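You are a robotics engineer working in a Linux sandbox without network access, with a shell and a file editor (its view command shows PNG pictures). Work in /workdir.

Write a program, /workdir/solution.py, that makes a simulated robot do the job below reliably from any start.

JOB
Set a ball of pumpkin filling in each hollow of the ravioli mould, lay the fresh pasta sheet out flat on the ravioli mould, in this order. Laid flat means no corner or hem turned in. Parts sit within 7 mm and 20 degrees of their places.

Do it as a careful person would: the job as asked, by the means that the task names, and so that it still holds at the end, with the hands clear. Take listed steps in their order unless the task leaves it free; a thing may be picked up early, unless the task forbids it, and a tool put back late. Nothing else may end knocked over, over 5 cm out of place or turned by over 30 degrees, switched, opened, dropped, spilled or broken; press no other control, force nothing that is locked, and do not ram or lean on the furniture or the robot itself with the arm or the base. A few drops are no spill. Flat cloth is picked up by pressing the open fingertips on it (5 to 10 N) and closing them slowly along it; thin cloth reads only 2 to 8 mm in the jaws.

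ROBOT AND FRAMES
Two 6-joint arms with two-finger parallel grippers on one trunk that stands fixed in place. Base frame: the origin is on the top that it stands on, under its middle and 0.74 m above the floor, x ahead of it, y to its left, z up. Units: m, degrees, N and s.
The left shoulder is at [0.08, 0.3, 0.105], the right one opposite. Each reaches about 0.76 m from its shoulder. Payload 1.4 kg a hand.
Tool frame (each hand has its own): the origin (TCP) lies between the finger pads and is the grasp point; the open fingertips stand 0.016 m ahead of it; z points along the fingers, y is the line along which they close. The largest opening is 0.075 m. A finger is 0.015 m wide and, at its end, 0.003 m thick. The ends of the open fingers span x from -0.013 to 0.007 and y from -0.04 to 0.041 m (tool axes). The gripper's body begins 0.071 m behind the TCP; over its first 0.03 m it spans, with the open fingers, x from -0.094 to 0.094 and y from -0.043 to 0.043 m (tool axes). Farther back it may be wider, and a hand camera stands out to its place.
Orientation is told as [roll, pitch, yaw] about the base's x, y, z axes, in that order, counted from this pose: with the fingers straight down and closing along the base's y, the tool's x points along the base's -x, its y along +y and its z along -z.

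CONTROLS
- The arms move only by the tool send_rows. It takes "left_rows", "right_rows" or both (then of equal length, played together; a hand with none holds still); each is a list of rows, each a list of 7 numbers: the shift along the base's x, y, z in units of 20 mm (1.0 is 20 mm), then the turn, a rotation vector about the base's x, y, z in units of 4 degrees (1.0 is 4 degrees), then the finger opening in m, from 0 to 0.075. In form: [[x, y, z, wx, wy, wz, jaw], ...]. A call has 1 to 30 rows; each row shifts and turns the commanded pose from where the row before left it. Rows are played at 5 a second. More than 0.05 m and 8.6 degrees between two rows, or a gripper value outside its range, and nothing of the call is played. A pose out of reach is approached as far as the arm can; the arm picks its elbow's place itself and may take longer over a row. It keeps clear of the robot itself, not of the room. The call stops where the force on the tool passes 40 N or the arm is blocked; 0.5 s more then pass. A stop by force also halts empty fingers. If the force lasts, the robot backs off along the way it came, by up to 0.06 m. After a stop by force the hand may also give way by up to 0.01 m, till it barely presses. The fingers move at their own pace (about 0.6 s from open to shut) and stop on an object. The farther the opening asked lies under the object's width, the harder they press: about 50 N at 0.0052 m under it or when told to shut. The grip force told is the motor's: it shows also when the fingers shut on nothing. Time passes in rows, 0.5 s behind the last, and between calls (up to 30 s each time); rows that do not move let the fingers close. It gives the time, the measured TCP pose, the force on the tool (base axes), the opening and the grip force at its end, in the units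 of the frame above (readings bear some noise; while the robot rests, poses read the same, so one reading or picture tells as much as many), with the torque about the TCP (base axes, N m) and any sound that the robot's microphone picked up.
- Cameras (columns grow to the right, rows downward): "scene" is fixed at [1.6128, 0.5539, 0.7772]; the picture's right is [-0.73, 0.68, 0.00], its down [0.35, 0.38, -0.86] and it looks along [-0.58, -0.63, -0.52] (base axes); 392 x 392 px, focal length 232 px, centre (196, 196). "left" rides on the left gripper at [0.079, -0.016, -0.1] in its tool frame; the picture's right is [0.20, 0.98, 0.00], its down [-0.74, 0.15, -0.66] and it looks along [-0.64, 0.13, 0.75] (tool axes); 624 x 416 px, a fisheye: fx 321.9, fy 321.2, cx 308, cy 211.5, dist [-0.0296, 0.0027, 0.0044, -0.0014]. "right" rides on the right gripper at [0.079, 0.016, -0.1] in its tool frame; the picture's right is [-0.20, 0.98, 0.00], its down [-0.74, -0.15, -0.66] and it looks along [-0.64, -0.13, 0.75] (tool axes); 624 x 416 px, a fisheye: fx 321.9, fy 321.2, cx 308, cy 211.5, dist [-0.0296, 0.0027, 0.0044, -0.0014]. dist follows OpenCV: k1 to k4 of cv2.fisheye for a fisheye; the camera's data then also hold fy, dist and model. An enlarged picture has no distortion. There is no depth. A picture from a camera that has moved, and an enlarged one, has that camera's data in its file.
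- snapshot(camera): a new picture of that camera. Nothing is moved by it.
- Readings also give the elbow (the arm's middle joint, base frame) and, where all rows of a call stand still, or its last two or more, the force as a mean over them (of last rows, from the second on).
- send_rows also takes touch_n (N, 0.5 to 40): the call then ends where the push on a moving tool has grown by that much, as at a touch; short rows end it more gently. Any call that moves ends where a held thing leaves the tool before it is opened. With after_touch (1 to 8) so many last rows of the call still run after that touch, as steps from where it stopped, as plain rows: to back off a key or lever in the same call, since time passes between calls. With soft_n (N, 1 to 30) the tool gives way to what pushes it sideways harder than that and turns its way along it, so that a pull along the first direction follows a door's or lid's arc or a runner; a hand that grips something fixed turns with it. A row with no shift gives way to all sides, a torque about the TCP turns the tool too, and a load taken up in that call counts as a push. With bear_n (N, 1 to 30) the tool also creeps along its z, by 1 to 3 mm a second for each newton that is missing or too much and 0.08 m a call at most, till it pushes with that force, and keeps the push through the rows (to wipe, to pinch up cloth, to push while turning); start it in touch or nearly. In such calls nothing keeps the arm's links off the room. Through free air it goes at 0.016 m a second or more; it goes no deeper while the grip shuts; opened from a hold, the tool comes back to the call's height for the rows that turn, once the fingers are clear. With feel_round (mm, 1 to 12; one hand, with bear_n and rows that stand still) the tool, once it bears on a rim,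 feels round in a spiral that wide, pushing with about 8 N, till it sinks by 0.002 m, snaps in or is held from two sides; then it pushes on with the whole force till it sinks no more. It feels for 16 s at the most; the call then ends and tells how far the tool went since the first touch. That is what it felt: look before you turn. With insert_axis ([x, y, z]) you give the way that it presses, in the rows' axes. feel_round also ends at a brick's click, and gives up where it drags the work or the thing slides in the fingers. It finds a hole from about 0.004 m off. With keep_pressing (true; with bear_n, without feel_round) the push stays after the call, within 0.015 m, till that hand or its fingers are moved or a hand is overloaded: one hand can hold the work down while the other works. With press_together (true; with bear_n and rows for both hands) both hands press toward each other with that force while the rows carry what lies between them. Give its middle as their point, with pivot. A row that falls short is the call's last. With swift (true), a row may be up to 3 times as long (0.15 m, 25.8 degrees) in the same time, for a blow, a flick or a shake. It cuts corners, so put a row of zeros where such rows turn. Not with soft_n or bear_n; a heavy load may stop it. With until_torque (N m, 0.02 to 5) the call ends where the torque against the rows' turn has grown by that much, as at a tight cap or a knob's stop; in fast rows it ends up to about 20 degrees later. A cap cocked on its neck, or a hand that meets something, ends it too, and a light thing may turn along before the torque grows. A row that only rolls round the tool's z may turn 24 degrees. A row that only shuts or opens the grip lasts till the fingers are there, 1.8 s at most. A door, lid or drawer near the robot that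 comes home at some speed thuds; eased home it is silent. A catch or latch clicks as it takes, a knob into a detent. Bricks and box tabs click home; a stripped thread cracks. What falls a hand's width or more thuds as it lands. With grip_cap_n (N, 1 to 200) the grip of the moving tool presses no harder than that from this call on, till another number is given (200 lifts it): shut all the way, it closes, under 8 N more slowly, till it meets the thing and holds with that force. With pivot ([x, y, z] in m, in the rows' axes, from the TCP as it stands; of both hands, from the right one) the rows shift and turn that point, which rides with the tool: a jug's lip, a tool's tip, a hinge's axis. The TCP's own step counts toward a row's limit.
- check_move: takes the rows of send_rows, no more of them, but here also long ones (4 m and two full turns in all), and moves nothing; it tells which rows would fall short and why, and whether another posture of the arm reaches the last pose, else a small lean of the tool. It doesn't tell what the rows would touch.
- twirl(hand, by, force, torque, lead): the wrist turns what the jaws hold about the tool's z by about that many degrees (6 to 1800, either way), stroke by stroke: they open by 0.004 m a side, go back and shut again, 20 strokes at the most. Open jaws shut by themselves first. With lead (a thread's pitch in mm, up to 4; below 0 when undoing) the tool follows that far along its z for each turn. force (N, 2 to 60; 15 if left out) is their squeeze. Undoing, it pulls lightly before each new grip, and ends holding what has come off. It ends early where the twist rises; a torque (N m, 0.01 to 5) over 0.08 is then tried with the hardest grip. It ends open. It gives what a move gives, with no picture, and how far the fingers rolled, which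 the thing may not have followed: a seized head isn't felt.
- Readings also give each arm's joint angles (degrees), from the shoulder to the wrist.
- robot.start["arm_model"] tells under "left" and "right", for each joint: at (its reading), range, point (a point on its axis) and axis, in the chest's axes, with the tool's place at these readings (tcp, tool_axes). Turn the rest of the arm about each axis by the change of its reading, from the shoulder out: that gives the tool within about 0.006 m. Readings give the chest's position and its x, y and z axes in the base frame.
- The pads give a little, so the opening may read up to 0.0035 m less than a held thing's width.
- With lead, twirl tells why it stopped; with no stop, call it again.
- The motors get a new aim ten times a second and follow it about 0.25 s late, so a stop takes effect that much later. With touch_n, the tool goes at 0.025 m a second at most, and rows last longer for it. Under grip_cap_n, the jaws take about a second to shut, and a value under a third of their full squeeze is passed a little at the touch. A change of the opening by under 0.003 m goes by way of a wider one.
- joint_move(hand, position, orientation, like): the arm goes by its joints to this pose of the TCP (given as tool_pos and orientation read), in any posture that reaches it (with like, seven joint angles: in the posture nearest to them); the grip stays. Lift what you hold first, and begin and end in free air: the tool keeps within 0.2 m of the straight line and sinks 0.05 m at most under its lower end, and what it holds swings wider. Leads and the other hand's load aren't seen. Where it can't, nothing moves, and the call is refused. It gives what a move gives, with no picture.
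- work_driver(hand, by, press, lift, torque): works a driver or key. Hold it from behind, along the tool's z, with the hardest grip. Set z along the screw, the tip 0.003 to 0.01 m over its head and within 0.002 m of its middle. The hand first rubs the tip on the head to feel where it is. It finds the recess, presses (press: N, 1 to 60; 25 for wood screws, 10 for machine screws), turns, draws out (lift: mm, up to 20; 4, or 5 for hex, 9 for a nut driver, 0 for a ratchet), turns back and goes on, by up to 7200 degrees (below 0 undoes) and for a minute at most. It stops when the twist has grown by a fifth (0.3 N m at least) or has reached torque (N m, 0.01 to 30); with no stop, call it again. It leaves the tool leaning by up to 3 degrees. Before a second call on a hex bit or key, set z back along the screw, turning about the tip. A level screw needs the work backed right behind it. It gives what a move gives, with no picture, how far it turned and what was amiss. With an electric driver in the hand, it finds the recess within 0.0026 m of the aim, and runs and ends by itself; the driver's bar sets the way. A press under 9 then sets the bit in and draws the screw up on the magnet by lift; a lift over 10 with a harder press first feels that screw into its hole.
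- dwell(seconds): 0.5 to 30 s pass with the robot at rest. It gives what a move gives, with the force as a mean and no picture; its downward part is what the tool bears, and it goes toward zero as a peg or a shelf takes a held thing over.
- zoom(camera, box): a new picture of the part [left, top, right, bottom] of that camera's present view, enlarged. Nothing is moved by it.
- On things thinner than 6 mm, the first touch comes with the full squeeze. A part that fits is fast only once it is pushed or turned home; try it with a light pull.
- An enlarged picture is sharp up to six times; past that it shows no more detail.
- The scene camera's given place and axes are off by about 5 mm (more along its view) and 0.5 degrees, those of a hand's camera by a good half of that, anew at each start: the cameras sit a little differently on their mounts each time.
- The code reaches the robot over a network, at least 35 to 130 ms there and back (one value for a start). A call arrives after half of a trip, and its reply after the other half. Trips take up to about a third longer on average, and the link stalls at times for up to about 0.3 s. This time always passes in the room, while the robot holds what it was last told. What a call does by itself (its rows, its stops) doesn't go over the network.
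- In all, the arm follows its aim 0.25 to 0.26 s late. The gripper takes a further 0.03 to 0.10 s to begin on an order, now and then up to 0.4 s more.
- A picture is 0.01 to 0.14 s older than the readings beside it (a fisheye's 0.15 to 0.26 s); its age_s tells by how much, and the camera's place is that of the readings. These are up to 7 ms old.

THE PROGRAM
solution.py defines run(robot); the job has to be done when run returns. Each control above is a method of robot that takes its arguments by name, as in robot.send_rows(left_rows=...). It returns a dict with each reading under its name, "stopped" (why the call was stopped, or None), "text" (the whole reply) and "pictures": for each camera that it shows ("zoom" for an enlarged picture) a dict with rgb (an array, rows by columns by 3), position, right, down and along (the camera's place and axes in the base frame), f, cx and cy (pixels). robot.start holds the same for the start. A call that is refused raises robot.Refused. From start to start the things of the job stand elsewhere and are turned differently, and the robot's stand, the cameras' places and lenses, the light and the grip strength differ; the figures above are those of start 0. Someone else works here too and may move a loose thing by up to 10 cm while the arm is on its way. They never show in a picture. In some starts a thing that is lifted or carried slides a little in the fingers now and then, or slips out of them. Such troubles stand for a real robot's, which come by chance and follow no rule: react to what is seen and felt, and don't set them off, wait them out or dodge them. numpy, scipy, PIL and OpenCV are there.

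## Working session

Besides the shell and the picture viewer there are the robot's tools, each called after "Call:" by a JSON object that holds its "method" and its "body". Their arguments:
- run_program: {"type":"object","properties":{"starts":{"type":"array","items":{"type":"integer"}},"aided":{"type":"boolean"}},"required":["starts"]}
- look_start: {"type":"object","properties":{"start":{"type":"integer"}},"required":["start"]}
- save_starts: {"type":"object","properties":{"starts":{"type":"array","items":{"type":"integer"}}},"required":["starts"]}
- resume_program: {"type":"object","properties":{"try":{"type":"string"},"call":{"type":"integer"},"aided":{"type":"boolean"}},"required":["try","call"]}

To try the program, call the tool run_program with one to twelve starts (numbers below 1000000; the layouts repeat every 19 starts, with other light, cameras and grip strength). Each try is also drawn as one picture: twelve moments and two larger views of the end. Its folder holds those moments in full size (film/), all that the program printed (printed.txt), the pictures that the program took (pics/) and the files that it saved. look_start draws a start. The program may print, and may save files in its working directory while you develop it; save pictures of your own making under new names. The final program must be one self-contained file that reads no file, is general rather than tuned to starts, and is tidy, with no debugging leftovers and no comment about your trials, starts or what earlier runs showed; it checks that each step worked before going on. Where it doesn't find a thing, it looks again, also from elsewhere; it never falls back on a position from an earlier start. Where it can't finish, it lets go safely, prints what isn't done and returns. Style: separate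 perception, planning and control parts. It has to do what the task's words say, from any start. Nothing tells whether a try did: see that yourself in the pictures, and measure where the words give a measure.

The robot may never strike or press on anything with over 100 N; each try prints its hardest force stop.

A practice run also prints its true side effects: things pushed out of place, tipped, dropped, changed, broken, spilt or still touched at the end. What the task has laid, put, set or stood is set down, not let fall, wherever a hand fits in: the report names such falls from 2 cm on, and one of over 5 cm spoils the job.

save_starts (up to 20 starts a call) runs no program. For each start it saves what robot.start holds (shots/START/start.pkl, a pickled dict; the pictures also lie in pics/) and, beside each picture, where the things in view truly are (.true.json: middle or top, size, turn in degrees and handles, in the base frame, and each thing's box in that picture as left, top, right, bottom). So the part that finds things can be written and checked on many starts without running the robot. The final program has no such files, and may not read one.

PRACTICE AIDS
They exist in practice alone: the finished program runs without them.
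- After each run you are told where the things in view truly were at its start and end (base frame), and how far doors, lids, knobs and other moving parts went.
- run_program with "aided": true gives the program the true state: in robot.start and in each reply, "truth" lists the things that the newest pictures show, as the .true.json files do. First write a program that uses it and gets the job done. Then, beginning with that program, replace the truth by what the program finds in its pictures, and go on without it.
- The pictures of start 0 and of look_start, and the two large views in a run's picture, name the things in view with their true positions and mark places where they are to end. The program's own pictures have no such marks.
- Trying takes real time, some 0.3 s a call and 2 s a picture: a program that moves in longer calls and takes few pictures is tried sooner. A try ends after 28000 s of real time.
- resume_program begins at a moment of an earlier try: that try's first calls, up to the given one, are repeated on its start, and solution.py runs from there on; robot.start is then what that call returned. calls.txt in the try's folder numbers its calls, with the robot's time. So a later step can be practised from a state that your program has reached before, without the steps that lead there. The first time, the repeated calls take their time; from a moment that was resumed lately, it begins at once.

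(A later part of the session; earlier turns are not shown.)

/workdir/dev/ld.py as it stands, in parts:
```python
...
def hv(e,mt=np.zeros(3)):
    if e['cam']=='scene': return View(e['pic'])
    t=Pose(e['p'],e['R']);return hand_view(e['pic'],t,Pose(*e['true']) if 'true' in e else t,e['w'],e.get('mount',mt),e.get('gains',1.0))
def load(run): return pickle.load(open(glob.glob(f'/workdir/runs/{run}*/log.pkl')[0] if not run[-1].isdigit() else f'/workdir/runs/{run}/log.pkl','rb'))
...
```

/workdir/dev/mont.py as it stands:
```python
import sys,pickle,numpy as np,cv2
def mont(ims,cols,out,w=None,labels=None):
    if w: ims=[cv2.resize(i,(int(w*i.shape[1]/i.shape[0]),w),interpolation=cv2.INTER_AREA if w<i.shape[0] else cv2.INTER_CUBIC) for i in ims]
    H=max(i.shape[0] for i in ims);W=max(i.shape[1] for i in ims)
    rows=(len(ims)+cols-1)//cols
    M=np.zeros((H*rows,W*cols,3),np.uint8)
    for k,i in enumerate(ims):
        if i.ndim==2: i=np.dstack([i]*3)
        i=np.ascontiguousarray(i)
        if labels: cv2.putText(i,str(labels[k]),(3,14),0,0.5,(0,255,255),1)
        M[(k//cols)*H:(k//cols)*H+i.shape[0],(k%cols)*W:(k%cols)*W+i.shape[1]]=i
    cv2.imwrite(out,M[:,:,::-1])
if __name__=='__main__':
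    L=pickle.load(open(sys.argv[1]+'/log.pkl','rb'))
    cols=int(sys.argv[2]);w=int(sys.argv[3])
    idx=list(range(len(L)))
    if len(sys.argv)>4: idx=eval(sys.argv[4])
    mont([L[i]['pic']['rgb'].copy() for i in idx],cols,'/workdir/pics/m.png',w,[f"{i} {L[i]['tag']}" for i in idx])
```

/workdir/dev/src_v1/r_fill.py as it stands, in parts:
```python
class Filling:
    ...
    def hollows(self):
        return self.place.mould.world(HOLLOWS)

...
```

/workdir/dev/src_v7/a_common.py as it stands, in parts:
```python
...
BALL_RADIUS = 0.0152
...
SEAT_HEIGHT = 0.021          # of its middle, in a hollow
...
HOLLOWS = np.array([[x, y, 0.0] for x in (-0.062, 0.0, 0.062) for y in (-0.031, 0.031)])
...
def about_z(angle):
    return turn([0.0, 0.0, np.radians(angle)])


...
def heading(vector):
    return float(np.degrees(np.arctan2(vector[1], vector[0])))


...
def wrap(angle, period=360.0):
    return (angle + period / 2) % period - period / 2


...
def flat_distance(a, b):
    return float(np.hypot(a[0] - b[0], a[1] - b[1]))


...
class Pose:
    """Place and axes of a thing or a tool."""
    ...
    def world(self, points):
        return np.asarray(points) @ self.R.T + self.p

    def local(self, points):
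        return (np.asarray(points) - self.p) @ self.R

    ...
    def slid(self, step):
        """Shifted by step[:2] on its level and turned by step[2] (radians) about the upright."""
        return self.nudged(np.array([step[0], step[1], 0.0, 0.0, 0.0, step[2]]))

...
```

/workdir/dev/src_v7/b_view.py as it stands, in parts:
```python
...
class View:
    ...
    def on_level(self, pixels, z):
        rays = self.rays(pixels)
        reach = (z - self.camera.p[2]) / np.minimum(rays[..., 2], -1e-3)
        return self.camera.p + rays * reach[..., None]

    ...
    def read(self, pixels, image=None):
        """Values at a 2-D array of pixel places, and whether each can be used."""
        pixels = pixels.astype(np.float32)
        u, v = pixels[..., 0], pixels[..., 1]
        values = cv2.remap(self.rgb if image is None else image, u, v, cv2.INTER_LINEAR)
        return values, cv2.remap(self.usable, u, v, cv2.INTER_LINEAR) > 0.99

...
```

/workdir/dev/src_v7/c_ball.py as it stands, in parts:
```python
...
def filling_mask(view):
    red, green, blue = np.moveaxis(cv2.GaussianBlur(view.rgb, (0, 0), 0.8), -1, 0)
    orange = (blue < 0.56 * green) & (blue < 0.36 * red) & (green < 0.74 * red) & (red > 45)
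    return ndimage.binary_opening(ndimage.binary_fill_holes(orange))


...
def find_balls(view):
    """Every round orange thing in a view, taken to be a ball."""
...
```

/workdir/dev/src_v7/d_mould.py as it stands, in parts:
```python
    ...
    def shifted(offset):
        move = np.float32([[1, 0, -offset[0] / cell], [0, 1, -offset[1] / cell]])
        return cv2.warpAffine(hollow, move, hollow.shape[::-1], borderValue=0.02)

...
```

```bash
cd /workdir && cat src/r_fill.py; cat dev/tail.py; cat dev/build.sh; cat dev/sum.sh; cat /tmp/t9.py
```

```text
class Filling:
    """The first step: a ball into each hollow."""

    GRIP = np.array([-0.001, 0.0, 0.014])      # where a ball's middle is held, in tool axes
    OPENING = 0.05
    HOVER = 0.07
    ROOMS = (0.012, 0.025, 0.004)              # to spare from the robot's body, tried in turn

    def __init__(self, place):
        self.place = place
        self.filled = np.zeros(len(HOLLOWS), bool)
        self.loose = []            # where balls were seen to lie
        self.sources = []          # where balls were gripped
        self.sightings = self.look_round([])
        self.setbacks = 0
        self.pitch = None          # of the hand while it carries a ball, which so stays upright

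    def run(self):
        self.place.search_mould()
        for _ in range(50):
            try:
                if self.pitch is not None:
                    self.deliver(self.place.active)
                elif not self.filled.all():
                    self.fetch()
                elif self.inspect(self.place.active):
                    return
            except Interrupted as reason:
                debug('interrupted', reason)
                self.setbacks += 1
                self.place.back_off()
        raise Unfinished(f'{np.sum(~self.filled)} of the hollows have no ball')

    def inspect(self, arm):
        """Look at the whole mould and note which hollows hold a ball; whether all do."""
        if self.pitch is None:
            arm.jaw = 0.0 if len(arm.mount_errors) > 2 else FULL_OPENING
        view = self.place.survey_mould(arm, Workplace.VIEW_HEIGHT if self.pitch is None else self.HOVER)
        covered, seen = filled_hollows(view, self.place.mould)
        if self.pitch is None:
            self.filled = np.where(seen, covered, self.filled)
        if 0 < covered.sum() < 6 or not seen.all(): debug('inspect', covered.astype(int), seen.astype(int), true_balls(self.place))
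        return self.filled.all()

    def next_hollow(self, arm):
        hollows = self.place.mould.world(HOLLOWS)
        index = min(np.nonzero(~self.filled)[0], key=lambda i: arm.kinematics.radius(hollows[i]))
        return index, hollows[index]

    def loose_in(self, view):
        """The balls in a view that lie on the table, the platter or the mould, but in no hollow."""
        def is_loose(ball):
            point = ball.on_level(BALL_HEIGHT)
            distance = np.linalg.norm(point - view.camera.p)
            fits = np.linalg.norm(ball.p - point) < 0.03 + 0.18 * distance and (distance < 0.45 or not view.fisheye)
            seated = min(flat_distance(ball.on_level(SEAT_HEIGHT), hollow)
                         for hollow in self.place.mould.world(HOLLOWS)) < np.clip(0.12 * distance, 0.02, 0.045)
            return ball.sight[2] < -0.2 and fits and not seated and -0.1 < point[0] < 0.8 and abs(point[1]) < 0.85

        return list(filter(is_loose, find_balls(view)))

    def look_round(self, hints):
        """The places of loose balls, a list for each view of the table that shows some."""
        for view in self.place.views(hints, self.place.arms):
            balls = [] if view is None else self.loose_in(view)
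            if balls:
                yield [ball.on_level(BALL_HEIGHT) for ball in balls]

    def crowded(self, point, axes):
        """Whether another ball lies where the open fingers come down round a point."""
        fingers = np.array([self.OPENING / 2 + 0.005, 0.008])
        return any(outside((other - point) @ about_z(heading(axes[:, 1])), fingers) < BALL_RADIUS
                   for other in self.loose if flat_distance(other, point) > 0.022)

    def stance(self, arm, point, pitch, choosy=False):
        """An attitude of a pitch in which the arm gets to a point with room to spare from the robot, or None."""
        room = self.ROOMS[self.setbacks % len(self.ROOMS)]
        ways = (-unit(at_height(point, 0)), -direction(arm.kinematics.azimuth(point)))
        spots = [at_height(point + room * way, z) for way in ways for z in (0.06, 0.024)]
        for axes in stances(arm.kinematics, point, pitch):
            if not (choosy and self.crowded(point, axes)) and arm.way_to(
                    Pose(at_height(point, 0.024), axes), onward=[Pose(spot, axes) for spot in spots]):
                return axes
        return None

    def fetch(self):
        """Take a loose ball, with an arm and at a pitch that serve for setting it down too."""
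        self.loose = self.loose or next(self.sightings, [])
        if not self.loose:
            if self.inspect(self.place.arms_for(self.place.mould.p)[0]):
                return
            raise Unfinished(f'no ball was found for {np.sum(~self.filled)} of the hollows')
        middle = np.median(self.sources or self.loose, 0)
        arms = self.place.arms_for(middle, self.place.mould.p)
        self.loose.sort(key=lambda point: (flat_distance(point, middle) > 0.25, arms[0].kinematics.radius(point)))
        guess = self.loose[0]
        for arm in arms:
            self.place.use(arm)
            if not arm.pose_errors and self.inspect(arm):
                return
            hollow = self.next_hollow(arm)[1]
            for choosy, pitch in itertools.product((True, False), pitches()):
                if next(stances(arm.kinematics, hollow, pitch), None) is None:
                    continue
                axes = self.stance(arm, guess, pitch, choosy)
                if axes is not None and self.stance(arm, hollow, pitch) is not None:
                    self.pitch = pitch if self.take(arm, guess, axes, choosy) else None
                    if self.pitch is None: debug('take failed', arm.side, guess * 1000, 'pitch', pitch, round(arm.opening * 1000, 1))
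                    if not choosy: debug('crowded')
                    return
        debug('no stance', guess * 1000)
        self.loose.pop(0)
        self.setbacks += 1

    def take(self, arm, guess, axes, choosy):
        """Close in on the ball at a guess and grip it; whether that worked."""
        arm.jaw = self.OPENING
        arm.travel(Pose(at_height(guess, self.HOVER + 0.005), axes), self.HOVER + 0.005)
        low = False
        for _ in range(5):
            seen = sorted((ball.p for ball in self.loose_in(arm.look()) if ball.whole > 0.4),
                          key=lambda point: flat_distance(point, guess))
            there = bool(seen) and flat_distance(seen[0], guess) < (0.015 if low else 0.04)
            if not low or not there:
                self.loose = seen + [old for old in self.loose
                                     if all(flat_distance(old, new) > 0.03 for new in seen + [guess])]
            if not there or choosy and not low and self.crowded(seen[0], axes):
                break
            guess = seen[0]
            grasp = Pose(guess - axes @ self.GRIP, axes)
            if low and flat_distance(grasp.p, arm.tool.p) < 0.007:
                arm.settle(grasp.p)
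                arm.set_jaws(0.0, grip_cap_n=7)
                if self.holds(arm):
                    self.loose = [other for other in self.loose if flat_distance(other, guess) > 0.022]
                    self.sources.append(guess)
                    self.sightings = self.look_round([np.median(self.sources, 0)])
                    return True
                arm.set_jaws(self.OPENING)
                break
            low = flat_distance(grasp.p, arm.tool.p) < 0.025
            if low:
                over = Pose(at_height(grasp.p, max(arm.aim.p[2] - 0.02, grasp.p[2] + 0.014)), axes)
                arm.play(straight(arm.aim, over, 0.02) + straight(over, grasp.shifted(0.012 * UP), 0.012))
            else:
                arm.travel(Pose(at_height(grasp.p, self.HOVER + 0.005), axes), self.HOVER + 0.005)
        return False

    @staticmethod
    def holds(arm):
        return 0.018 < arm.opening < 0.036

    def deliver(self, arm):
        """Carry the held ball over an empty hollow and set it in."""
        index, hollow = self.next_hollow(arm)
        axes = next((axes for pitch in pitches(self.pitch)
                     for axes in [self.stance(arm, hollow, pitch)] if axes is not None), None)
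        if axes is None:
            raise Unfinished('a hollow is out of reach')
        start, grip, clearance = arm.tool.p, self.GRIP, 0.0025
        arm.travel(Pose(at_height(hollow - axes @ self.GRIP, self.HOVER - 0.003), axes), self.HOVER, 0.03)
        for attempt in range(8):
            if not self.holds(arm):
                debug('lost ball')
                self.pitch, self.loose = None, []
                self.sightings = self.look_round([arm.tool.p, (arm.tool.p + start) / 2, self.sources[-1]])
                self.inspect(arm)
                return
            view = arm.look()
            mould = self.place.track_mould(view)
            if mould is None:
                debug('mould lost')
                self.inspect(arm)
                return
            ball = ball_near(view, arm.tool.world(grip))
            if ball is not None and ball.whole > 0.52:
                grip = arm.tool.local(ball.p)
            error = self.way_to_seat(arm, grip, mould, index, clearance)
            sideways = np.hypot(*error[:2])
            if attempt > 2: debug('put', index, 'err', error * 1000)
            if error[2] > -0.003 and sideways < (0.0013 if attempt < 4 else 0.003):
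                if self.release(arm):
                    self.pitch, self.filled[index] = None, True
                    arm.rise(self.HOVER)
                    return
                clearance += 0.004
                arm.shift(0.005 * UP)
            elif sideways > 0.004 and error[2] < -0.008:
                arm.shift(at_height(error, 0), rest=0)
                arm.settle(arm.aim.p + (error[2] + 0.005) * UP)
            else:
                arm.settle(arm.tool.p + error)

    @staticmethod
    def release(arm):
        """Let the ball go; if the fingers catch on the hollow's wall instead, shut them on it again."""
        wide = arm.opening + 0.009
        arm.set_jaws(wide)
        if arm.opening < wide - 0.003:
            arm.set_jaws(wide)
        if arm.opening < wide - 0.003:
            debug('jammed', arm.opening)
            arm.set_jaws(0.0)
        return arm.jaw > 0

    @staticmethod
    def way_to_seat(arm, grip, mould, index, clearance):
        """The shift that centres the held ball in a hollow, with the fingertips just clear of the mould."""
        error = HOLLOWS[index] - mould.local(arm.tool.world(grip))
        tips = arm.tool.world([[x, y, FINGER_REACH] for x in (-0.005, 0.005) for y in (-0.017, 0.017)])
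        error[2] = clearance - mould.local(tips)[:, 2].min()
        return about_z(mould.yaw) @ error

# ---- development only
import pickle as _pk, traceback as _tb
np.set_printoptions(precision=1,suppress=True,linewidth=200)
_T=[0,0]
def debug(*a):
    with open('dbg.txt','a') as f: print(f'[{_T[0]} {_T[1]:.0f}s]',*a,file=f)
class _Proxy:
    def __init__(s,robot):
        s.r=robot;s.Refused=robot.Refused;s.start=dict(robot.start);s.log=[];s.last=s.start;s.truth=None
        if 'arm_model' not in s.start: s.start['arm_model']=_ARM
        if 'left_tool_pos' not in s.start:
            s.start.update(robot.dwell(seconds=0.5));s.last=s.start
        if 'scene' not in s.start.get('pictures',{}): s.start['pictures']=robot.snapshot(camera='scene')['pictures']
        for c in('left','right'):
            if c not in s.start['pictures']: s.start['pictures'].update(robot.snapshot(camera=c)['pictures'])
    def __getattr__(s,name):
        def call(**kw):
            r=getattr(s.r,name)(**kw);_T[0]+=1
            if 'time_s' in r:
                s.last=r;_T[1]=r['time_s']
                extra=[l for l in r['text'].split('\n') if not l.startswith(('left_','right_','time_s','chest','left joints','right joints','stops so far'))]
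                if extra: debug('!',[e[:150] for e in extra],r['left_tool_pos'],r['left_joint angles'])
            for k,p in r.get('pictures',{}).items():
                side=kw['camera'] if kw['camera']!='scene' else 'left'
                s.truth=r.get('truth')
                s.log.append(dict(tag=f"c{_T[0]} {_T[1]:.0f}s",cam=kw['camera'],pic=p,p=np.array(s.last[side+'_tool_pos']),R=attitude(*s.last[side+'_orientation']),w=s.last[side+'_gripper_width'],truth=r.get('truth')))
            return r
        return call
_run=globals().get('experiment') or run
def run(robot):
    p=_Proxy(robot)
    try: _run(p)
    except Exception as e:
        print('CRASH',repr(e),[(f.name,f.lineno) for f in _tb.extract_tb(e.__traceback__)][-5:]);raise SystemExit(1)
    finally:
        _pk.dump(p.log,open('log.pkl','wb'))
_ARM={'left': {'at': [0.23, 24.85, 0.0, 72.66, 82.2, 89.78, 0.48], 'range': [[-148.0, 173.0], [-88.0, 118.0], [0.0, 0.0], [2.0, 175.0], [-88.0, 88.0], [2.0, 178.0], [-118.0, 118.0]], 'point': [[0.06, 0.3, -0.0409], [0.08, 0.2999, 0.0], [0.08, 0.2999, 0.0], [0.1909, 0.2994, 0.2396], [0.4417, 0.2984, 0.2671], [0.4815, 0.2983, 0.1933], [0.4422, 0.2983, 0.1578]], 'axis': [[0.0, 0.0, -1.0], [0.004, 1.0, 0.0], [0.0, 0.0, 0.0], [0.004, 1.0, 0.0], [0.004, 1.0, 0.0], [1.0, -0.004, 0.0051], [-0.005, 0.0038, 1.0]], 'slides': [False, False, False, False, False, False, False], 'tcp': [0.3989, 0.2976, 0.0265], 'tool_axes': [[-1.0, -0.0043, -0.005], [-0.0043, 1.0, -0.0038], [0.005, -0.0038, -1.0]]}, 'right': {'at': [0.26, 24.9, 0.0, 72.73, 81.94, 89.71, 0.53], 'range': [[-148.0, 173.0], [-88.0, 118.0], [0.0, 0.0], [2.0, 175.0], [-88.0, 88.0], [2.0, 178.0], [-118.0, 118.0]], 'point': [[0.06, -0.3, -0.0409], [0.08, -0.2999, 0.0], [0.08, -0.2999, 0.0], [0.1911, -0.2994, 0.2395], [0.4419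, -0.2982, 0.2664], [0.482, -0.2981, 0.1927], [0.4427, -0.2981, 0.1571]], 'axis': [[0.0, 0.0, 1.0], [-0.0046, 1.0, 0.0], [0.0, 0.0, 0.0], [-0.0046, 1.0, 0.0], [-0.0046, 1.0, 0.0], [-1.0, -0.0046, -0.0074], [0.0074, 0.0051, -1.0]], 'slides': [False, False, False, False, False, False, False], 'tcp': [0.3997, -0.2972, 0.0258], 'tool_axes': [[-1.0, 0.0047, -0.0074], [0.0047, 1.0, 0.0051], [0.0074, 0.0051, -1.0]]}}
def true_sheet(place,rel=False):
    robot=place.robot
    if robot.start.get('truth') is None: return ''
    T=robot.truth or []
    if rel: place.scene_view(place.mould.p,0.2);T=robot.truth or []
    for t in T:
        if t['name']=='ravioli mould' and 'centre' in t: _M[:]=[Pose(at_height(t['centre'],MOULD_TOP),about_z(t['yaw']))]
    fmt=lambda a: str((np.array(a)*1000).round().astype(int).tolist()).replace(' ','')
    out=''
    for x in T:
        if x['name']=='fresh pasta sheet':
            C=np.array(x['own_corners'])
            if rel:
                m=_M[0].facing(place.mould.yaw);out+=f"TRUE {fmt(m.local(np.array(x['centre'])))} {fmt(m.local(C))} {x['lies_open']} top {x['top_z']}"
            else: out+=f"TRUE {fmt(x['centre'])} {heading(C[0]+C[3]-C[1]-C[2]):.1f} hem {fmt((C[0]+C[3])/2)}"
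        if x['name']=='pasta board' and not rel: out+=f" board {fmt(x['centre'][:2])} {x['yaw']}"
    return out
_M=[]
def true_balls(place):
    T=place.robot.truth or [];ms=[t for t in T if t['name']=='ravioli mould' and 'centre' in t]
    if not ms: return ''
    m=Pose(at_height(ms[0]['centre'],MOULD_TOP),about_z(ms[0]['yaw']));o=[]
    for b in T:
        if b['name']!='pumpkin filling ball': continue
        d=m.local(np.array(b['centre']))-HOLLOWS;d=d[np.linalg.norm(d[:,:2],axis=1).argmin()]*1000
        if np.hypot(*d[:2])<25: o.append(f"{d[0]:.0f},{d[1]:.0f},z{d[2]+26:.0f},t{b.get('tilt')}")
    return ' '.join(o)
def keep(place,arm,*extra):
    e=[e for e in place.robot.log if e['cam']==arm.side][-1]
    e['extra']=[(x.p,x.R) if isinstance(x,Pose) else x for x in extra]
_look=Arm.last_view
def _last_view(self):
    e=[e for e in self.robot.log if e['cam']==self.side][-1]
    e['true']=(self.tool.p,self.tool.R);e['mount']=self.mount;e['gains']=self.gains.copy()
    return _look(self)
Arm.last_view=_last_view
#!/bin/bash
cd /workdir; cat src/*.py $1 dev/tail.py > solution.py; python3 -c "import ast;ast.parse(open('solution.py').read())"; date
#!/bin/bash
for d in runs/$1_start*; do echo "== $d $(cat $d/printed.txt | head -2)"; grep -v -E "stops so far|rocks .0, -15|mould at entry|entry TRUE| put | survey | hem |nudged|inspect \[0 0 0 0 0 0\]|inspect \[1 1 1 1 1 1\]| lane | end " $d/dbg.txt | sed -E 's/ (-?[0-9]+,-?[0-9]+,z2[01],t[0-9] ?){6}$//; s/the commanded pose.*//; s/ +/ /g' | cut -c1-${2:-170}; done
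exec(open('dev/ld.py').read())
code=open('/workdir/src/d_mould.py').read().replace("    if len(shares) < 4:","    PARTS[:]=[f'{int(agrees[parts==part].sum())}/{int((seen & (parts == part)).sum())}' for part in np.unique(parts)]\n    if len(shares) < 4:")
PARTS=[];exec(code)
ims=[]
for d in sorted(glob.glob('runs/055*')):
    txt=open(d+'/dbg.txt').read().split('\n');L=load(d[5:]);n=0
    for l in txt:
        if 'at entry' not in l and 'apparent' not in l: continue
        n+=1
        if n>2: continue
        c=int(l[1:].split()[0]);i=[k for k,e in enumerate(L) if e['tag'].startswith(f'c{c} ')][0];v=hv(L[i])
        ref=[e for e in L[:i] if e.get('extra') and e['extra'][0]=='reference'][-1];m=Pose(*ref['extra'][1])
        bare=v.without(ndimage.binary_dilation(filling_mask(v), iterations=2))
        fits=sorted([(*fit_mould(bare,g,3.0),' '.join(PARTS)) for g in mould_guesses(v,m.p,0.15,m.yaw+np.arange(-44,45,4),5)],key=lambda f:-f[1])
        f=lambda F:' '.join(f"({m.local(p.p)[0]*1e3:.0f},{m.local(p.p)[1]*1e3:.0f},{wrap(p.yaw-m.yaw,180):.0f}):{s:.2f}" for p,s,_ in F)
        print(d[-3:],c,f(fits[:2]),fits[0][2] if fits[0][1]<0.5 else '')
        if d[-2:] in('00','99','05'):
            im=np.clip(v.rgb,0,255).astype(np.uint8).copy();draw_mould(im,v,fits[0][0]);cv2.putText(im,d[-3:],(5,400),0,1,(255,0,0),2);ims.append(im[:280])
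cv2.imwrite('pics/m.png',np.vstack([np.hstack(ims[i:i+2]) for i in range(0,len(ims),2)])[...,::-1])
```

```bash
cd /workdir && for s in 105 102 110 103; do echo == $s; grep -E "hold|pinched|apparent|at entry|laid|nudge |nudged| end " runs/055_start$s/dbg.txt | sed -E 's/ (-?[0-9]+,-?[0-9]+,z2[0-9],t[0-9] ?){6}$//; s/ +/ /g' | cut -c1-150; done; grep -h "apparent" runs/055_*/dbg.txt | sed -E 's/ +/ /g'; cat dev/ld.py | head -40; cat dev/laid.py; cat dev/xs.py
```

```text
== 105
[175 198s] hold left 1 -21 [4, 0, 0, 0, 0, 0, 0]
[187 215s] apparent [-0.3 -1.8 0. ] -0.3
[205 241s] pinched 2.2
[208 248s] mould not seen at entry
[210 251s] mould not seen at entry
[212 256s] mould not seen at entry
[215 260s] mould at entry [-1.4 0. 0. ] 0.4 2.2
[219 273s] end [57.3 -0.1 12.6] 2.2
[224 280s] laid [ 7.7 -11.4] 16 587 
[231 289s] nudge [73.5 0. 0. ] [10. 0. 0.] 0 0 [72.6 -1.1 3.5] [ 3.4 -3.4 10.5]
[233 291s] nudged [81.9 -1.2 4. ] [0.7 2.6 7.2]
[237 295s] laid [ 9. -12.5] 16 468 
[243 304s] nudge [ 1.7 32. 0. ] [-3.7 13. 0. ] -10 59 [ 1.7 31. 5.4] [ 2.4 -2.8 8. ]
[246 308s] nudged [-0.7 43. 4.8] [-3.5 3.9 3.6]
[251 312s] laid [ 7.8 -9.1] 17 574 
[259 322s] nudge [-27.1 35.4 0. ] [-12.7 14.8 0. ] 0 0 [-27.8 35. 2.9] [ 3.7 -3.1 11. ]
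[261 326s] nudged [-41.8 47.2 2.8] [-3.1 0.5 8.3]
[262 327s] ! ['left hand out of reach, approached as far as the arm can: row 4 (row 4: joint 4 at its end (1 is at the shoulder); short by 0.004 m and
[262 327s] nudge interrupted out of reach
[266 331s] laid [-5.4 -2. ] 0 841 
[273 340s] nudge [70.1 0. 0. ] [11.7 0. 0. ] 0 0 [69.1 -1.2 3.6] [ 2.5 -1.9 11.6]
[276 344s] nudged [80.7 -1.6 4. ] [0.6 3.3 7.5]
[280 348s] laid [3. 0.] 13 799 
== 102
[202 204s] hold left 1 -18 [12, 0, 0, 0, 0, 0, 0]
[216 222s] apparent [-5.4 -2.8 0. ] 0.1
[233 244s] pinched 2.1
[237 251s] mould at entry [-0.2 -0.1 0. ] -0.0 2.0
[242 266s] end [57.3 -0.2 13.2] 1.8
[247 272s] laid [ 6.9 -14. ] 18 429 
[256 284s] nudge [73.5 0. 0. ] [10. 0. 0.] 0 0 [75.5 -1.3 2.8] [ 2.7 -3.6 11.8]
[259 287s] nudged [83.6 -1.7 2.9] [2.4 0.8 9.9]
[263 291s] laid [ 10. -16.8] 20 390 
[271 302s] nudge [ 2.6 27.7 0. ] [-5.5 17.4 0. ] -10 59 [ 4.1 27.3 3.3] [ 4.2 -2. 8. ]
[274 306s] nudged [-2.4 44.7 3.1] [-4.2 3.3 3.4]
[278 310s] laid [ 1. -4.5] 16 331 
[285 319s] nudge [-3. 40. 0.] [9.1 5.9 0. ] -10 59 [-1.6 40.1 5.4] [ 2.1 -2.1 8. ]
[287 322s] nudged [ 5.4 47.1 6.1] [-0.8 3. 3.9]
[291 326s] laid [ 2.1 -3.8] 13 221 
[299 336s] nudge [-2.5 40.7 0. ] [8.2 5.4 0. ] -10 59 [-1.6 39. 5.3] [ 3. -3. 11.7]
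[302 340s] nudged [ 4. 46.4 6.1] [-1.1 4. 5.6]
[307 345s] laid [ 2.7 -1.9] 10 141 
== 110
[212 237s] hold left 1 -24 [0, 0, 0, 0, 0, 0, 0]
[224 252s] apparent [-8.3 -0.9 0. ] -0.3
[240 272s] pinched 0.0
[246 277s] hold left 1 -24 [0, 0, 0, 0, 0, 0, 0]
[258 292s] apparent [-8.3 -0.7 0. ] -0.4
[275 312s] pinched 2.4
[278 320s] mould at entry [0.1 0.2 0. ] 0.1 2.4
[284 335s] end [57.5 0.1 12.9] 2.0
[289 341s] laid [ 9.4 -8.4] 15 608 
[296 350s] nudge [73.5 0. 0. ] [10. 0. 0.] 0 0 [73.1 0.2 2.3] [ 2.5 -2.6 10. ]
[299 353s] nudged [82.4 -1.6 2.8] [-0.4 5. 6.5]
[303 357s] laid [ 10.7 -12.1] 14 313 
[311 367s] nudge [ 2.5 32.4 0. ] [-5.5 12.5 0. ] -10 59 [ 1.9 32.5 1.9] [ 3.1 -2.2 12. ]
[314 371s] nudged [-7.5 42.8 1.6] [-5.9 2.6 6.6]
[318 375s] laid [-2.5 -3.2] 4 43 
[325 384s] nudge [-1.2 41.3 0. ] [3.8 4.9 0. ] 0 59 [-1.6 41.3 2.2] [ 3.7 -3.1 8. ]
[327 386s] nudged [ 3.2 43.6 2. ] [-4.5 4.5 2.9]
[331 389s] laid [-3.2 1.2] 7 35 
== 103
[221 196s] hold left 1 -12 [12, 0, 0, 0, 0, 0, 0]
[233 211s] apparent [-7.2 0. 0. ] 0.0
[248 233s] pinched 3.1
[252 240s] mould at entry [-1.2 0.4 0. ] 0.2 3.1
[256 253s] end [56.4 -0.1 12.8] 3.1
[261 259s] laid [ 1.4 -0.3] 5 12 
[269 268s] nudge [68.9 0. 0. ] [11.6 0. 0. ] 0 0 [69.4 -0.7 2.3] [ 2.7 -1.6 10.4]
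[272 271s] nudged [79.8 -1.4 2.6] [4.6 0. 9.7]
[277 276s] laid [ 2.8 -2. ] 5 65 
[204 212s] apparent [0. 0. 0.] 0.0
[210 247s] apparent [3.4 0.1 0. ] -0.2
[216 222s] apparent [-5.4 -2.8 0. ] 0.1
[233 211s] apparent [-7.2 0. 0. ] 0.0
[187 215s] apparent [-0.3 -1.8 0. ] -0.3
[210 247s] apparent [10.2 4.4 0. ] -0.3
[246 259s] apparent [-5.7 -0.1 0. ] -0.0
[224 252s] apparent [-8.3 -0.9 0. ] -0.3
[258 292s] apparent [-8.3 -0.7 0. ] -0.4
[236 240s] apparent [-4.8 -0.9 0. ] 0.1
[976 407s] apparent [-4.1 -1.7 0. ] -0.6
[249 256s] apparent [-10.4 -1.2 0. ] -0.0
[179 180s] apparent [0. 0. 0.] 0.0
import sys,glob,pickle,time,json
sys.path.insert(0,'/workdir/dev')
exec(''.join(open(f).read() for f in sorted(glob.glob('/workdir/src/*.py'))))
from mont import mont
np.set_printoptions(precision=1,suppress=True,linewidth=200)
def truth_of(s):
    return json.load(open(f'/workdir/shots/{s%19}/pics/000_scene.true.json'))['things']
def th(T,n): return [t for t in T if t['name']==n]
def draw(im,view,P,col=(0,0,255),r=1):
    for u,v in view.project(np.array(P).reshape(-1,3)):
        if abs(u)<5000 and abs(v)<5000: cv2.circle(im,(int(round(u)),int(round(v))),r,col,-1)
def draw_mould(im,view,m):
    sp=np.array([direction(a) for a in range(0,360,30)])
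    draw(im,view,m.world((HOLLOWS[:,None]+HOLLOW_RADIUS*sp).reshape(-1,3)));draw(im,view,m.world(rectangle_outline(LINING,0.012)[0]))
def debug(*a): pass
def hv(e,mt=np.zeros(3)):
    if e['cam']=='scene': return View(e['pic'])
    t=Pose(e['p'],e['R']);return hand_view(e['pic'],t,Pose(*e['true']) if 'true' in e else t,e['w'],e.get('mount',mt),e.get('gains',1.0))
def load(run): return pickle.load(open(glob.glob(f'/workdir/runs/{run}*/log.pkl')[0] if not run[-1].isdigit() else f'/workdir/runs/{run}/log.pkl','rb'))
def tpose(t,z): return Pose(at_height(t['centre'],z),about_z(t['yaw']))
exec(open('/workdir/dev/ld.py').read())
ims=[]
for r in sys.argv[1:]:
    L=load(r)
    for e in [e for e in L if e.get('extra') and e['extra'][0]=='laid']:
        v=hv(e);m=Pose(*e['extra'][1]);x,y=np.meshgrid(np.arange(-0.125,0.125,0.0006),np.arange(0.09,-0.09,-0.0006))
        P=np.dstack([x,y,0*x]);P[...,2]=hem_height(P)
        im=v.read(v.project(m.world(P)))[0];im=np.clip((im-0.45*np.median(im,(0,1)))*190/np.median(im[...,0])/0.55,0,255).astype(np.uint8).copy()
        for a in (-0.1,-0.09,0.09,0.1): cv2.line(im,(int((a+0.125)/0.0006),140),(int((a+0.125)/0.0006),160),(255,0,0),1)
        cv2.putText(im,r[:3]+r[9:]+' '+e['tag'],(4,14),0,0.5,(255,0,0),1);ims.append(im)
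while len(ims)%3: ims.append(ims[0]*0)
cv2.imwrite('/workdir/pics/m.png',np.vstack([np.hstack(ims[i:i+3]) for i in range(0,len(ims),3)])[...,::-1])
def experiment(robot):
    place=Workplace(robot)
    place.search_mould()
    arm=place.arms[0];arm.jaw=FULL_OPENING
    place.survey_mould(arm)
    try: Covering(place).run()
    except (Unfinished, Interrupted) as reason: print('Not done:', reason)
    place.withdraw()
```

```bash
cd /workdir && cat > /tmp/t11.py <<'EOF'
exec(open('dev/ld.py').read())
def seated(view,near):
    points=[ball.on_level(SEAT_HEIGHT) for ball in find_balls(view) if ball.sight[2]<-0.2]
    return np.array([p for p in points if flat_distance(p,near)<0.25]).reshape(-1,3)
ims=[]
for d in sorted(glob.glob('runs/05[345]*')):
    txt=open(d+'/dbg.txt').read().split('\n');L=load(d[5:]);n=0
    for l in txt:
        if 'at entry' not in l and 'apparent' not in l: continue
        n+=1
        if n>2: continue
        c=int(l[1:].split()[0]);i=[k for k,e in enumerate(L) if e['tag'].startswith(f'c{c} ')]
        if not i: continue
        i=i[0];v=hv(L[i])
        ref=[e for e in L[:i] if e.get('extra') and e['extra'][0]=='reference'][-1];m=Pose(*ref['extra'][1])
        P=m.local(seated(v,m.p));k=[np.linalg.norm((HOLLOWS-p)[:,:2],axis=1).argmin() for p in P]
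        hold=[x for x in txt if ' hold ' in x][0].split()[4:6]
        print(d[5:8],d[14:],c,hold,len(P),' '.join(f"{j}:{(p-HOLLOWS[j])[0]*1e3:.0f},{(p-HOLLOWS[j])[1]*1e3:.0f}" for j,p in sorted(zip(k,P),key=lambda t:t[0])))
        if d[5:8]=='054' and n==1:
            im=np.clip(v.rgb,0,255).astype(np.uint8).copy();cv2.putText(im,d[-3:],(5,400),0,1,(255,0,0),2);ims.append(cv2.resize(im,None,fx=0.6,fy=0.6,interpolation=cv2.INTER_AREA))
cv2.imwrite('pics/m.png',np.vstack([np.hstack(ims[i:i+3]) for i in range(0,12,3)])[...,::-1])
EOF
python3 /tmp/t11.py
```

```text
053 58 263 ['-1', '0'] 8 0:1,5 1:-1,12 1:8,6 1:4,-6 2:-1,4 3:-3,5 4:0,5 5:-2,3
053 62 243 ['1', '-24'] 3 1:-2,-8 3:-5,-3 5:-4,-7
053 63 265 ['1', '-33'] 4 1:1,-4 3:2,3 3:4,-0 5:-1,1
053 67 218 ['1', '-18'] 5 1:-7,-7 2:4,3 2:-8,6 3:-8,-6 5:-8,-6
053 68 228 ['1', '-30'] 3 1:9,14 3:5,13 5:8,12
053 69 233 ['1', '-9'] 5 0:4,20 1:6,21 2:3,20 3:3,23 5:4,19
053 70 170 ['1', '-18'] 4 1:0,0 2:5,13 3:-3,2 5:-4,3
053 72 286 ['1', '-24'] 13 0:-186,5 0:-180,18 0:-183,10 0:-177,25 0:-175,28 1:-4,-14 1:-173,-27 1:-164,-8 3:-12,-21 3:-21,-8 3:6,-15 5:-11,-15 5:-16,-3
053 73 255 ['1', '-21'] 4 1:-2,-10 2:0,3 3:-8,-7 5:-8,-5
053 74 259 ['1', '-3'] 4 0:-4,12 1:0,10 2:-1,9 3:0,9
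053 75 269 ['1', '-21'] 5 1:-7,0 2:3,7 2:-8,10 3:-4,-1 5:-3,-0
054 76 173 ['1', '-15'] 4 1:-2,2 2:-4,-1 3:-4,3 5:-4,3
054 77 249 ['-1', '0'] 6 0:-5,1 1:-3,2 2:-2,4 3:-3,6 4:-4,-0 5:-4,0
054 78 227 ['1', '-15'] 8 0:2,21 0:6,19 1:-1,5 2:6,16 2:-4,19 3:-1,7 4:2,10 5:-0,7
054 79 247 ['1', '-21'] 5 0:-184,11 1:-6,4 1:-175,-26 3:-4,4 5:0,1
054 82 225 ['1', '-33'] 6 1:0,9 1:13,7 3:1,2 3:-8,6 5:-3,7 5:2,-6
054 85 236 ['-1', '0'] 6 0:0,-4 1:3,-7 2:2,-1 3:-1,-4 4:1,-1 5:-1,-6
054 87 281 ['1', '-30'] 3 1:11,13 3:7,12 5:10,12
054 88 260 ['1', '-6'] 5 0:4,18 1:5,18 2:2,20 3:2,20 5:-0,20
054 89 175 ['1', '-18'] 5 0:6,19 1:-0,1 2:5,10 3:-3,4 5:-3,3
054 90 245 ['-1', '0'] 6 0:-1,9 1:-2,9 2:0,11 3:-1,12 4:1,12 5:-0,13
054 91 268 ['1', '-24'] 10 0:-183,16 0:-179,23 1:-6,-14 1:-166,-11 1:-175,-30 1:-165,-5 1:-170,-19 1:-173,-26 3:-13,-10 5:-13,-13
054 91 270 ['1', '-24'] 2 0:8,-12 1:9,-14
054 94 298 ['1', '-24'] 3 1:-4,-3 3:-8,-1 5:-6,-2
055 100 204 ['1', '-24'] 7 0:1,-2 1:4,-4 1:-108,4 2:4,-6 3:2,-4 4:1,-6 5:1,-5
055 100 225 ['1', '-24'] 6 0:-2,-3 1:3,-5 2:2,-6 3:-1,-5 4:-1,-5 5:-2,-5
055 101 210 ['1', '-33'] 8 0:6,-3 0:-174,-43 0:-166,3 1:5,-3 2:3,-2 3:1,-2 4:0,-1 5:-0,-2
055 101 234 ['1', '-33'] 14 0:5,-3 0:-144,11 0:-182,-12 0:-171,-7 0:-166,2 0:-156,8 0:-159,6 0:-175,-8 1:5,-3 1:-95,158 2:2,-2 3:1,-2 4:-0,-1 5:-0,-3
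055 102 216 ['1', '-18'] 6 0:-3,-14 1:-0,-16 2:-6,-13 3:-6,-15 4:-8,-13 5:-7,-17
055 102 237 ['1', '-18'] 6 0:-6,-15 1:-1,-15 2:-5,-14 3:-7,-14 4:-8,-13 5:-8,-16
055 103 233 ['1', '-12'] 6 0:-4,-1 1:-1,-0 2:-2,-2 3:-2,1 4:0,-3 5:-3,3
055 103 252 ['1', '-12'] 6 0:-9,0 1:-2,-0 2:-4,-1 3:-5,2 4:-3,1 5:-1,0
055 105 187 ['1', '-21'] 6 0:-3,-9 1:2,-12 2:-3,-8 3:-1,-12 4:-2,-13 5:-5,-11
055 105 208 ['1', '-21'] 6 0:-3,-8 1:-5,-13 2:-3,-9 3:-2,-11 4:-3,-12 5:-5,-11
055 106 210 ['1', '-27'] 6 0:5,10 1:10,9 2:7,11 3:8,10 4:9,10 5:9,12
055 106 231 ['1', '-27'] 7 0:6,10 1:9,10 1:-95,127 2:6,12 3:9,11 4:9,11 5:9,12
055 109 246 ['-1', '0'] 6 0:-3,9 1:-2,13 2:-2,10 3:-2,10 4:-1,12 5:-2,13
055 109 265 ['-1', '0'] 6 0:-2,8 1:-2,12 2:-1,9 3:-3,9 4:-1,12 5:-2,12
055 110 224 ['1', '-24'] 6 0:-7,-11 1:-3,-13 2:-9,-10 3:-5,-14 4:-7,-15 5:-7,-16
055 110 258 ['1', '-24'] 6 0:-1,-13 1:-2,-12 2:-8,-9 3:-3,-13 4:-8,-11 5:-5,-15
055 111 236 ['1', '-21'] 6 0:-5,-11 1:-1,-12 2:-5,-10 3:-4,-12 4:-4,-13 5:-6,-12
055 111 257 ['1', '-21'] 6 0:-6,-10 1:-1,-12 2:-6,-10 3:-3,-13 4:-6,-10 5:-6,-12
055 112 976 ['1', '-9'] 7 0:-1,7 1:1,6 2:-1,6 3:2,5 4:-11,4 4:-0,20 5:2,4
055 112 996 ['1', '-9'] 6 0:-1,9 1:3,8 2:-1,8 3:3,7 4:-2,6 5:-1,11
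055 96 249 ['-1', '0'] 6 0:-3,4 1:-6,1 2:-3,2 3:-4,2 4:-5,-2 5:-3,5
055 96 268 ['-1', '0'] 6 0:-4,0 1:-5,1 2:-2,2 3:-4,2 4:-4,-2 5:-2,6
055 99 179 ['1', '-15'] 6 0:-2,10 1:-5,12 2:-2,11 3:1,10 4:2,9 5:1,11
055 99 198 ['1', '-15'] 6 0:-1,10 1:-4,12 2:1,11 3:-1,13 4:3,9 5:3,11
```

View /workdir/pics/m.png

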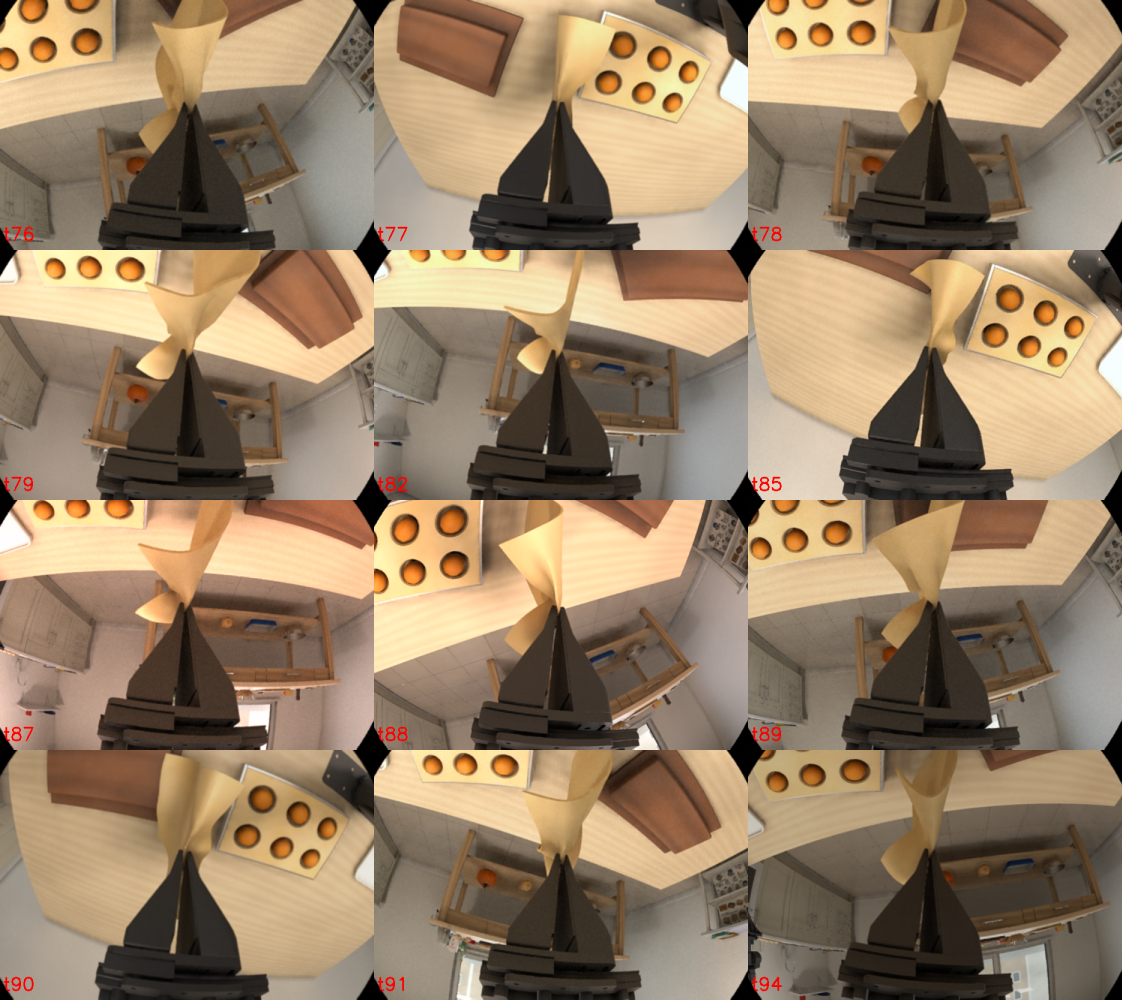

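```bash
cd /workdir && cat >> src/d_mould.py <<'EOF'


def seated_balls(view):
    """Where the orange patches of a ball's size lie, if they are balls in hollows."""
    labels, count = ndimage.label(filling_mask(view))
    middles = np.reshape(ndimage.center_of_mass(labels > 0, labels, range(1, count + 1)), (-1, 2))
    points = view.on_level(middles[:, ::-1], SEAT_HEIGHT)
    radii = np.sqrt(np.bincount(labels.ravel())[1:] / np.pi) / view.focal[0] * np.linalg.norm(points - view.camera.p, axis=1)
    return points[np.abs(radii / BALL_RADIUS - 1) < 0.3]


def gaps(points, others):
    """The distance from each point to the nearest of some others."""
    return np.linalg.norm(points[:, None, :2] - others[:, :2], axis=-1).min(1, initial=np.inf)


def mould_under(balls):
    """The pose of a full mould from the places of its balls, if five at least are among them; else None."""
    rows = [Pose((a + b) / 2, about_z(heading(b - a))) for a, b in itertools.permutations(balls, 2)
            if abs(flat_distance(a, b) - 2 * HOLLOWS[-1, 0]) < 0.015]
    for pose in (row.shifted(HOLLOWS[-1, 1] * row.R[:, 1]) for row in rows):
        taken = HOLLOWS[gaps(pose.world(HOLLOWS), balls) < 0.012]
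        if len(taken) >= 5:
            fit = least_squares(lambda step: gaps(pose.slid(step).world(taken), balls), np.zeros(3), x_scale=[1, 1, 10])
            return pose.slid(fit.x)
    return None
EOF
cat > /tmp/t11.py <<'EOF'
exec(open('dev/ld.py').read())
for d in sorted(glob.glob('runs/05[345]*')):
    txt=open(d+'/dbg.txt').read().split('\n');L=load(d[5:]);n=0
    for l in txt:
        if 'at entry' not in l and 'apparent' not in l: continue
        n+=1
        if n>2: continue
        c=int(l[1:].split()[0]);i=[k for k,e in enumerate(L) if e['tag'].startswith(f'c{c} ')]
        if not i: continue
        i=i[0];v=hv(L[i])
        ref=[e for e in L[:i] if e.get('extra') and e['extra'][0]=='reference'][-1];m=Pose(*ref['extra'][1])
        B=seated_balls(v);P=m.local(B);P=P[np.linalg.norm(P,axis=1)<0.25];k=[np.linalg.norm((HOLLOWS-p)[:,:2],axis=1).argmin() for p in P]
        hold=[x for x in txt if ' hold ' in x][0].split()[4:6];f=mould_under(B)
        print(d[5:8],d[14:],hold[1],len(P),' '.join(f"{j}:{(p-HOLLOWS[j])[0]*1e3:.0f},{(p-HOLLOWS[j])[1]*1e3:.0f}" for j,p in sorted(zip(k,P),key=lambda t:t[0])),'|',f and f"{(m.local(f.p)[:2]*1e3)} {wrap(f.yaw-m.yaw,180):.1f}")
EOF
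python3 /tmp/t11.py
```

```text
053 58 0 6 0:-3,3 1:1,7 2:-4,3 3:-5,5 4:-2,4 5:-3,5 | [-2.5  4.4] -0.4
053 62 -24 3 1:-1,-6 3:-3,-6 5:-5,-6 | None
053 63 -33 1 5:-0,6 | None
053 67 -18 4 1:-5,-9 3:-6,-9 4:-10,-3 5:-8,-8 | None
053 68 -30 3 1:8,12 3:6,13 5:7,11 | None
053 69 -9 5 0:3,20 1:5,20 2:2,20 3:3,22 5:3,21 | [ 3.2 20.5] -0.3
053 70 -18 3 1:-0,-0 3:-3,0 5:-4,0 | None
053 72 -24 3 1:-7,-14 3:-12,-14 5:-13,-14 | None
053 73 -21 4 1:-4,-10 2:-3,-1 3:-7,-8 5:-7,-8 | None
053 74 -3 4 0:-2,10 1:0,10 2:-2,9 3:-1,9 | None
053 75 -21 3 1:-6,-1 3:-4,-2 5:-2,-2 | None
054 76 -15 5 0:-1,10 1:-3,1 2:-3,3 3:-3,1 5:-4,0 | [-3.   2.7] -1.6
054 77 0 6 0:-6,2 1:-5,2 2:-5,3 3:-6,5 4:-3,2 5:-5,4 | [-4.8  3. ] 0.4
054 78 -15 4 1:-2,4 3:-1,5 4:2,9 5:0,6 | None
054 79 -21 3 1:-3,2 3:-3,2 5:-2,1 | None
054 82 -33 3 1:2,6 3:1,7 5:-1,3 | None
054 85 0 6 0:0,-3 1:-0,-4 2:-0,-3 3:-2,-2 4:-1,-3 5:-2,-2 | [-0.9 -2.8] 0.6
054 87 -30 3 1:9,12 3:9,12 5:10,11 | None
054 88 -6 5 0:3,19 1:6,19 2:1,18 3:3,18 5:-0,18 | [ 2.7 18.5] -0.5
054 89 -18 4 1:-0,0 2:-0,9 3:-2,2 5:-3,2 | None
054 90 0 6 0:-3,10 1:-3,9 2:-2,10 3:-2,11 4:-1,10 5:-2,11 | [-2.3 10.1] 0.4
054 91 -24 4 0:-180,20 1:-9,-13 3:-12,-12 5:-15,-13 | None
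054 91 -24 2 0:10,-15 1:9,-16 | None
054 94 -24 3 1:-8,-3 3:-7,-3 5:-6,-4 | None
055 100 -24 6 0:2,-4 1:4,-5 2:1,-4 3:1,-5 4:-0,-5 5:-0,-6 | [ 1.4 -5.1] -0.5
055 100 -24 6 0:0,-5 1:2,-5 2:-1,-4 3:-1,-5 4:-3,-5 5:-3,-6 | [-1.1 -5.1] -0.3
055 101 -33 6 0:4,-3 1:5,-3 2:2,-2 3:1,-3 4:-0,-2 5:0,-3 | [ 1.8 -2.7] -0.1
055 101 -33 8 0:3,-3 0:-172,-4 1:4,-3 1:-95,161 2:1,-3 3:1,-3 4:-1,-2 5:-0,-4 | [ 1.5 -2.9] -0.0
055 102 -18 6 0:-3,-15 1:-3,-15 2:-5,-15 3:-5,-16 4:-8,-16 5:-7,-17 | [ -5.3 -15.7] -0.4
055 102 -18 7 0:-3,-14 1:-3,-15 1:-118,122 2:-5,-14 3:-6,-15 4:-8,-15 5:-8,-17 | [ -5.6 -15.1] -0.5
055 103 -12 6 0:-5,-1 1:-5,-1 2:-4,-2 3:-4,0 4:-2,-2 5:-2,1 | [-3.6 -0.7] 0.2
055 103 -12 6 0:-6,-0 1:-6,-0 2:-4,-1 3:-5,1 4:-3,-1 5:-4,2 | [-4.5 -0.1] 0.3
055 105 -21 6 0:-1,-10 1:-1,-11 2:-3,-10 3:-3,-11 4:-4,-11 5:-5,-12 | [ -3.  -10.9] -0.1
055 105 -21 7 0:-1,-10 1:-2,-13 1:-95,110 2:-3,-10 3:-4,-11 4:-5,-11 5:-6,-11 | [ -3.3 -11. ] 0.2
055 106 -27 6 0:7,9 1:8,9 2:7,9 3:8,10 4:8,10 5:8,11 | [7.8 9.7] 0.3
055 106 -27 6 0:7,9 1:9,10 2:8,9 3:8,10 4:8,10 5:9,11 | [ 8.1 10. ] 0.2
055 109 0 6 0:-2,10 1:-4,11 2:-4,10 3:-3,11 4:-3,11 5:-3,11 | [-3.3 10.6] 0.3
055 109 0 6 0:-2,9 1:-4,10 2:-4,9 3:-3,10 4:-3,10 5:-3,10 | [-3.3  9.8] 0.5
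055 110 -24 6 0:-5,-14 1:-5,-14 2:-7,-14 3:-7,-14 4:-9,-14 5:-7,-16 | [ -6.8 -14.1] -0.5
055 110 -24 6 0:-4,-13 1:-4,-13 2:-6,-13 3:-6,-13 4:-7,-14 5:-6,-15 | [ -5.5 -13.2] -0.6
055 111 -21 6 0:-4,-12 1:-3,-12 2:-4,-12 3:-4,-13 4:-6,-12 5:-7,-13 | [ -4.6 -12.4] -0.0
055 111 -21 6 0:-4,-12 1:-3,-12 2:-4,-12 3:-5,-12 4:-6,-12 5:-7,-13 | [ -4.9 -11.9] -0.1
055 112 -9 6 0:-3,6 1:0,6 2:-2,6 3:-0,6 4:-6,6 5:-0,6 | [-2.1  5.9] -1.1
055 112 -9 7 0:-2,9 1:1,9 1:-123,107 2:-2,8 3:-0,9 4:-4,8 5:0,9 | [-1.4  8.6] -1.0
055 96 0 6 0:-5,3 1:-6,2 2:-5,2 3:-5,4 4:-4,1 5:-4,4 | [-4.9  2.6] -0.1
055 96 0 6 0:-4,2 1:-5,2 2:-4,2 3:-4,3 4:-4,0 5:-4,4 | [-4.2  2.2] 0.2
055 99 -15 6 0:-3,9 1:-3,11 2:-2,9 3:-2,11 4:-0,10 5:-0,12 | [-1.8 10.4] 0.3
055 99 -15 6 0:-2,9 1:-2,12 2:-1,9 3:-0,11 4:1,10 5:1,12 | [-0.3 10.6] 0.1
```

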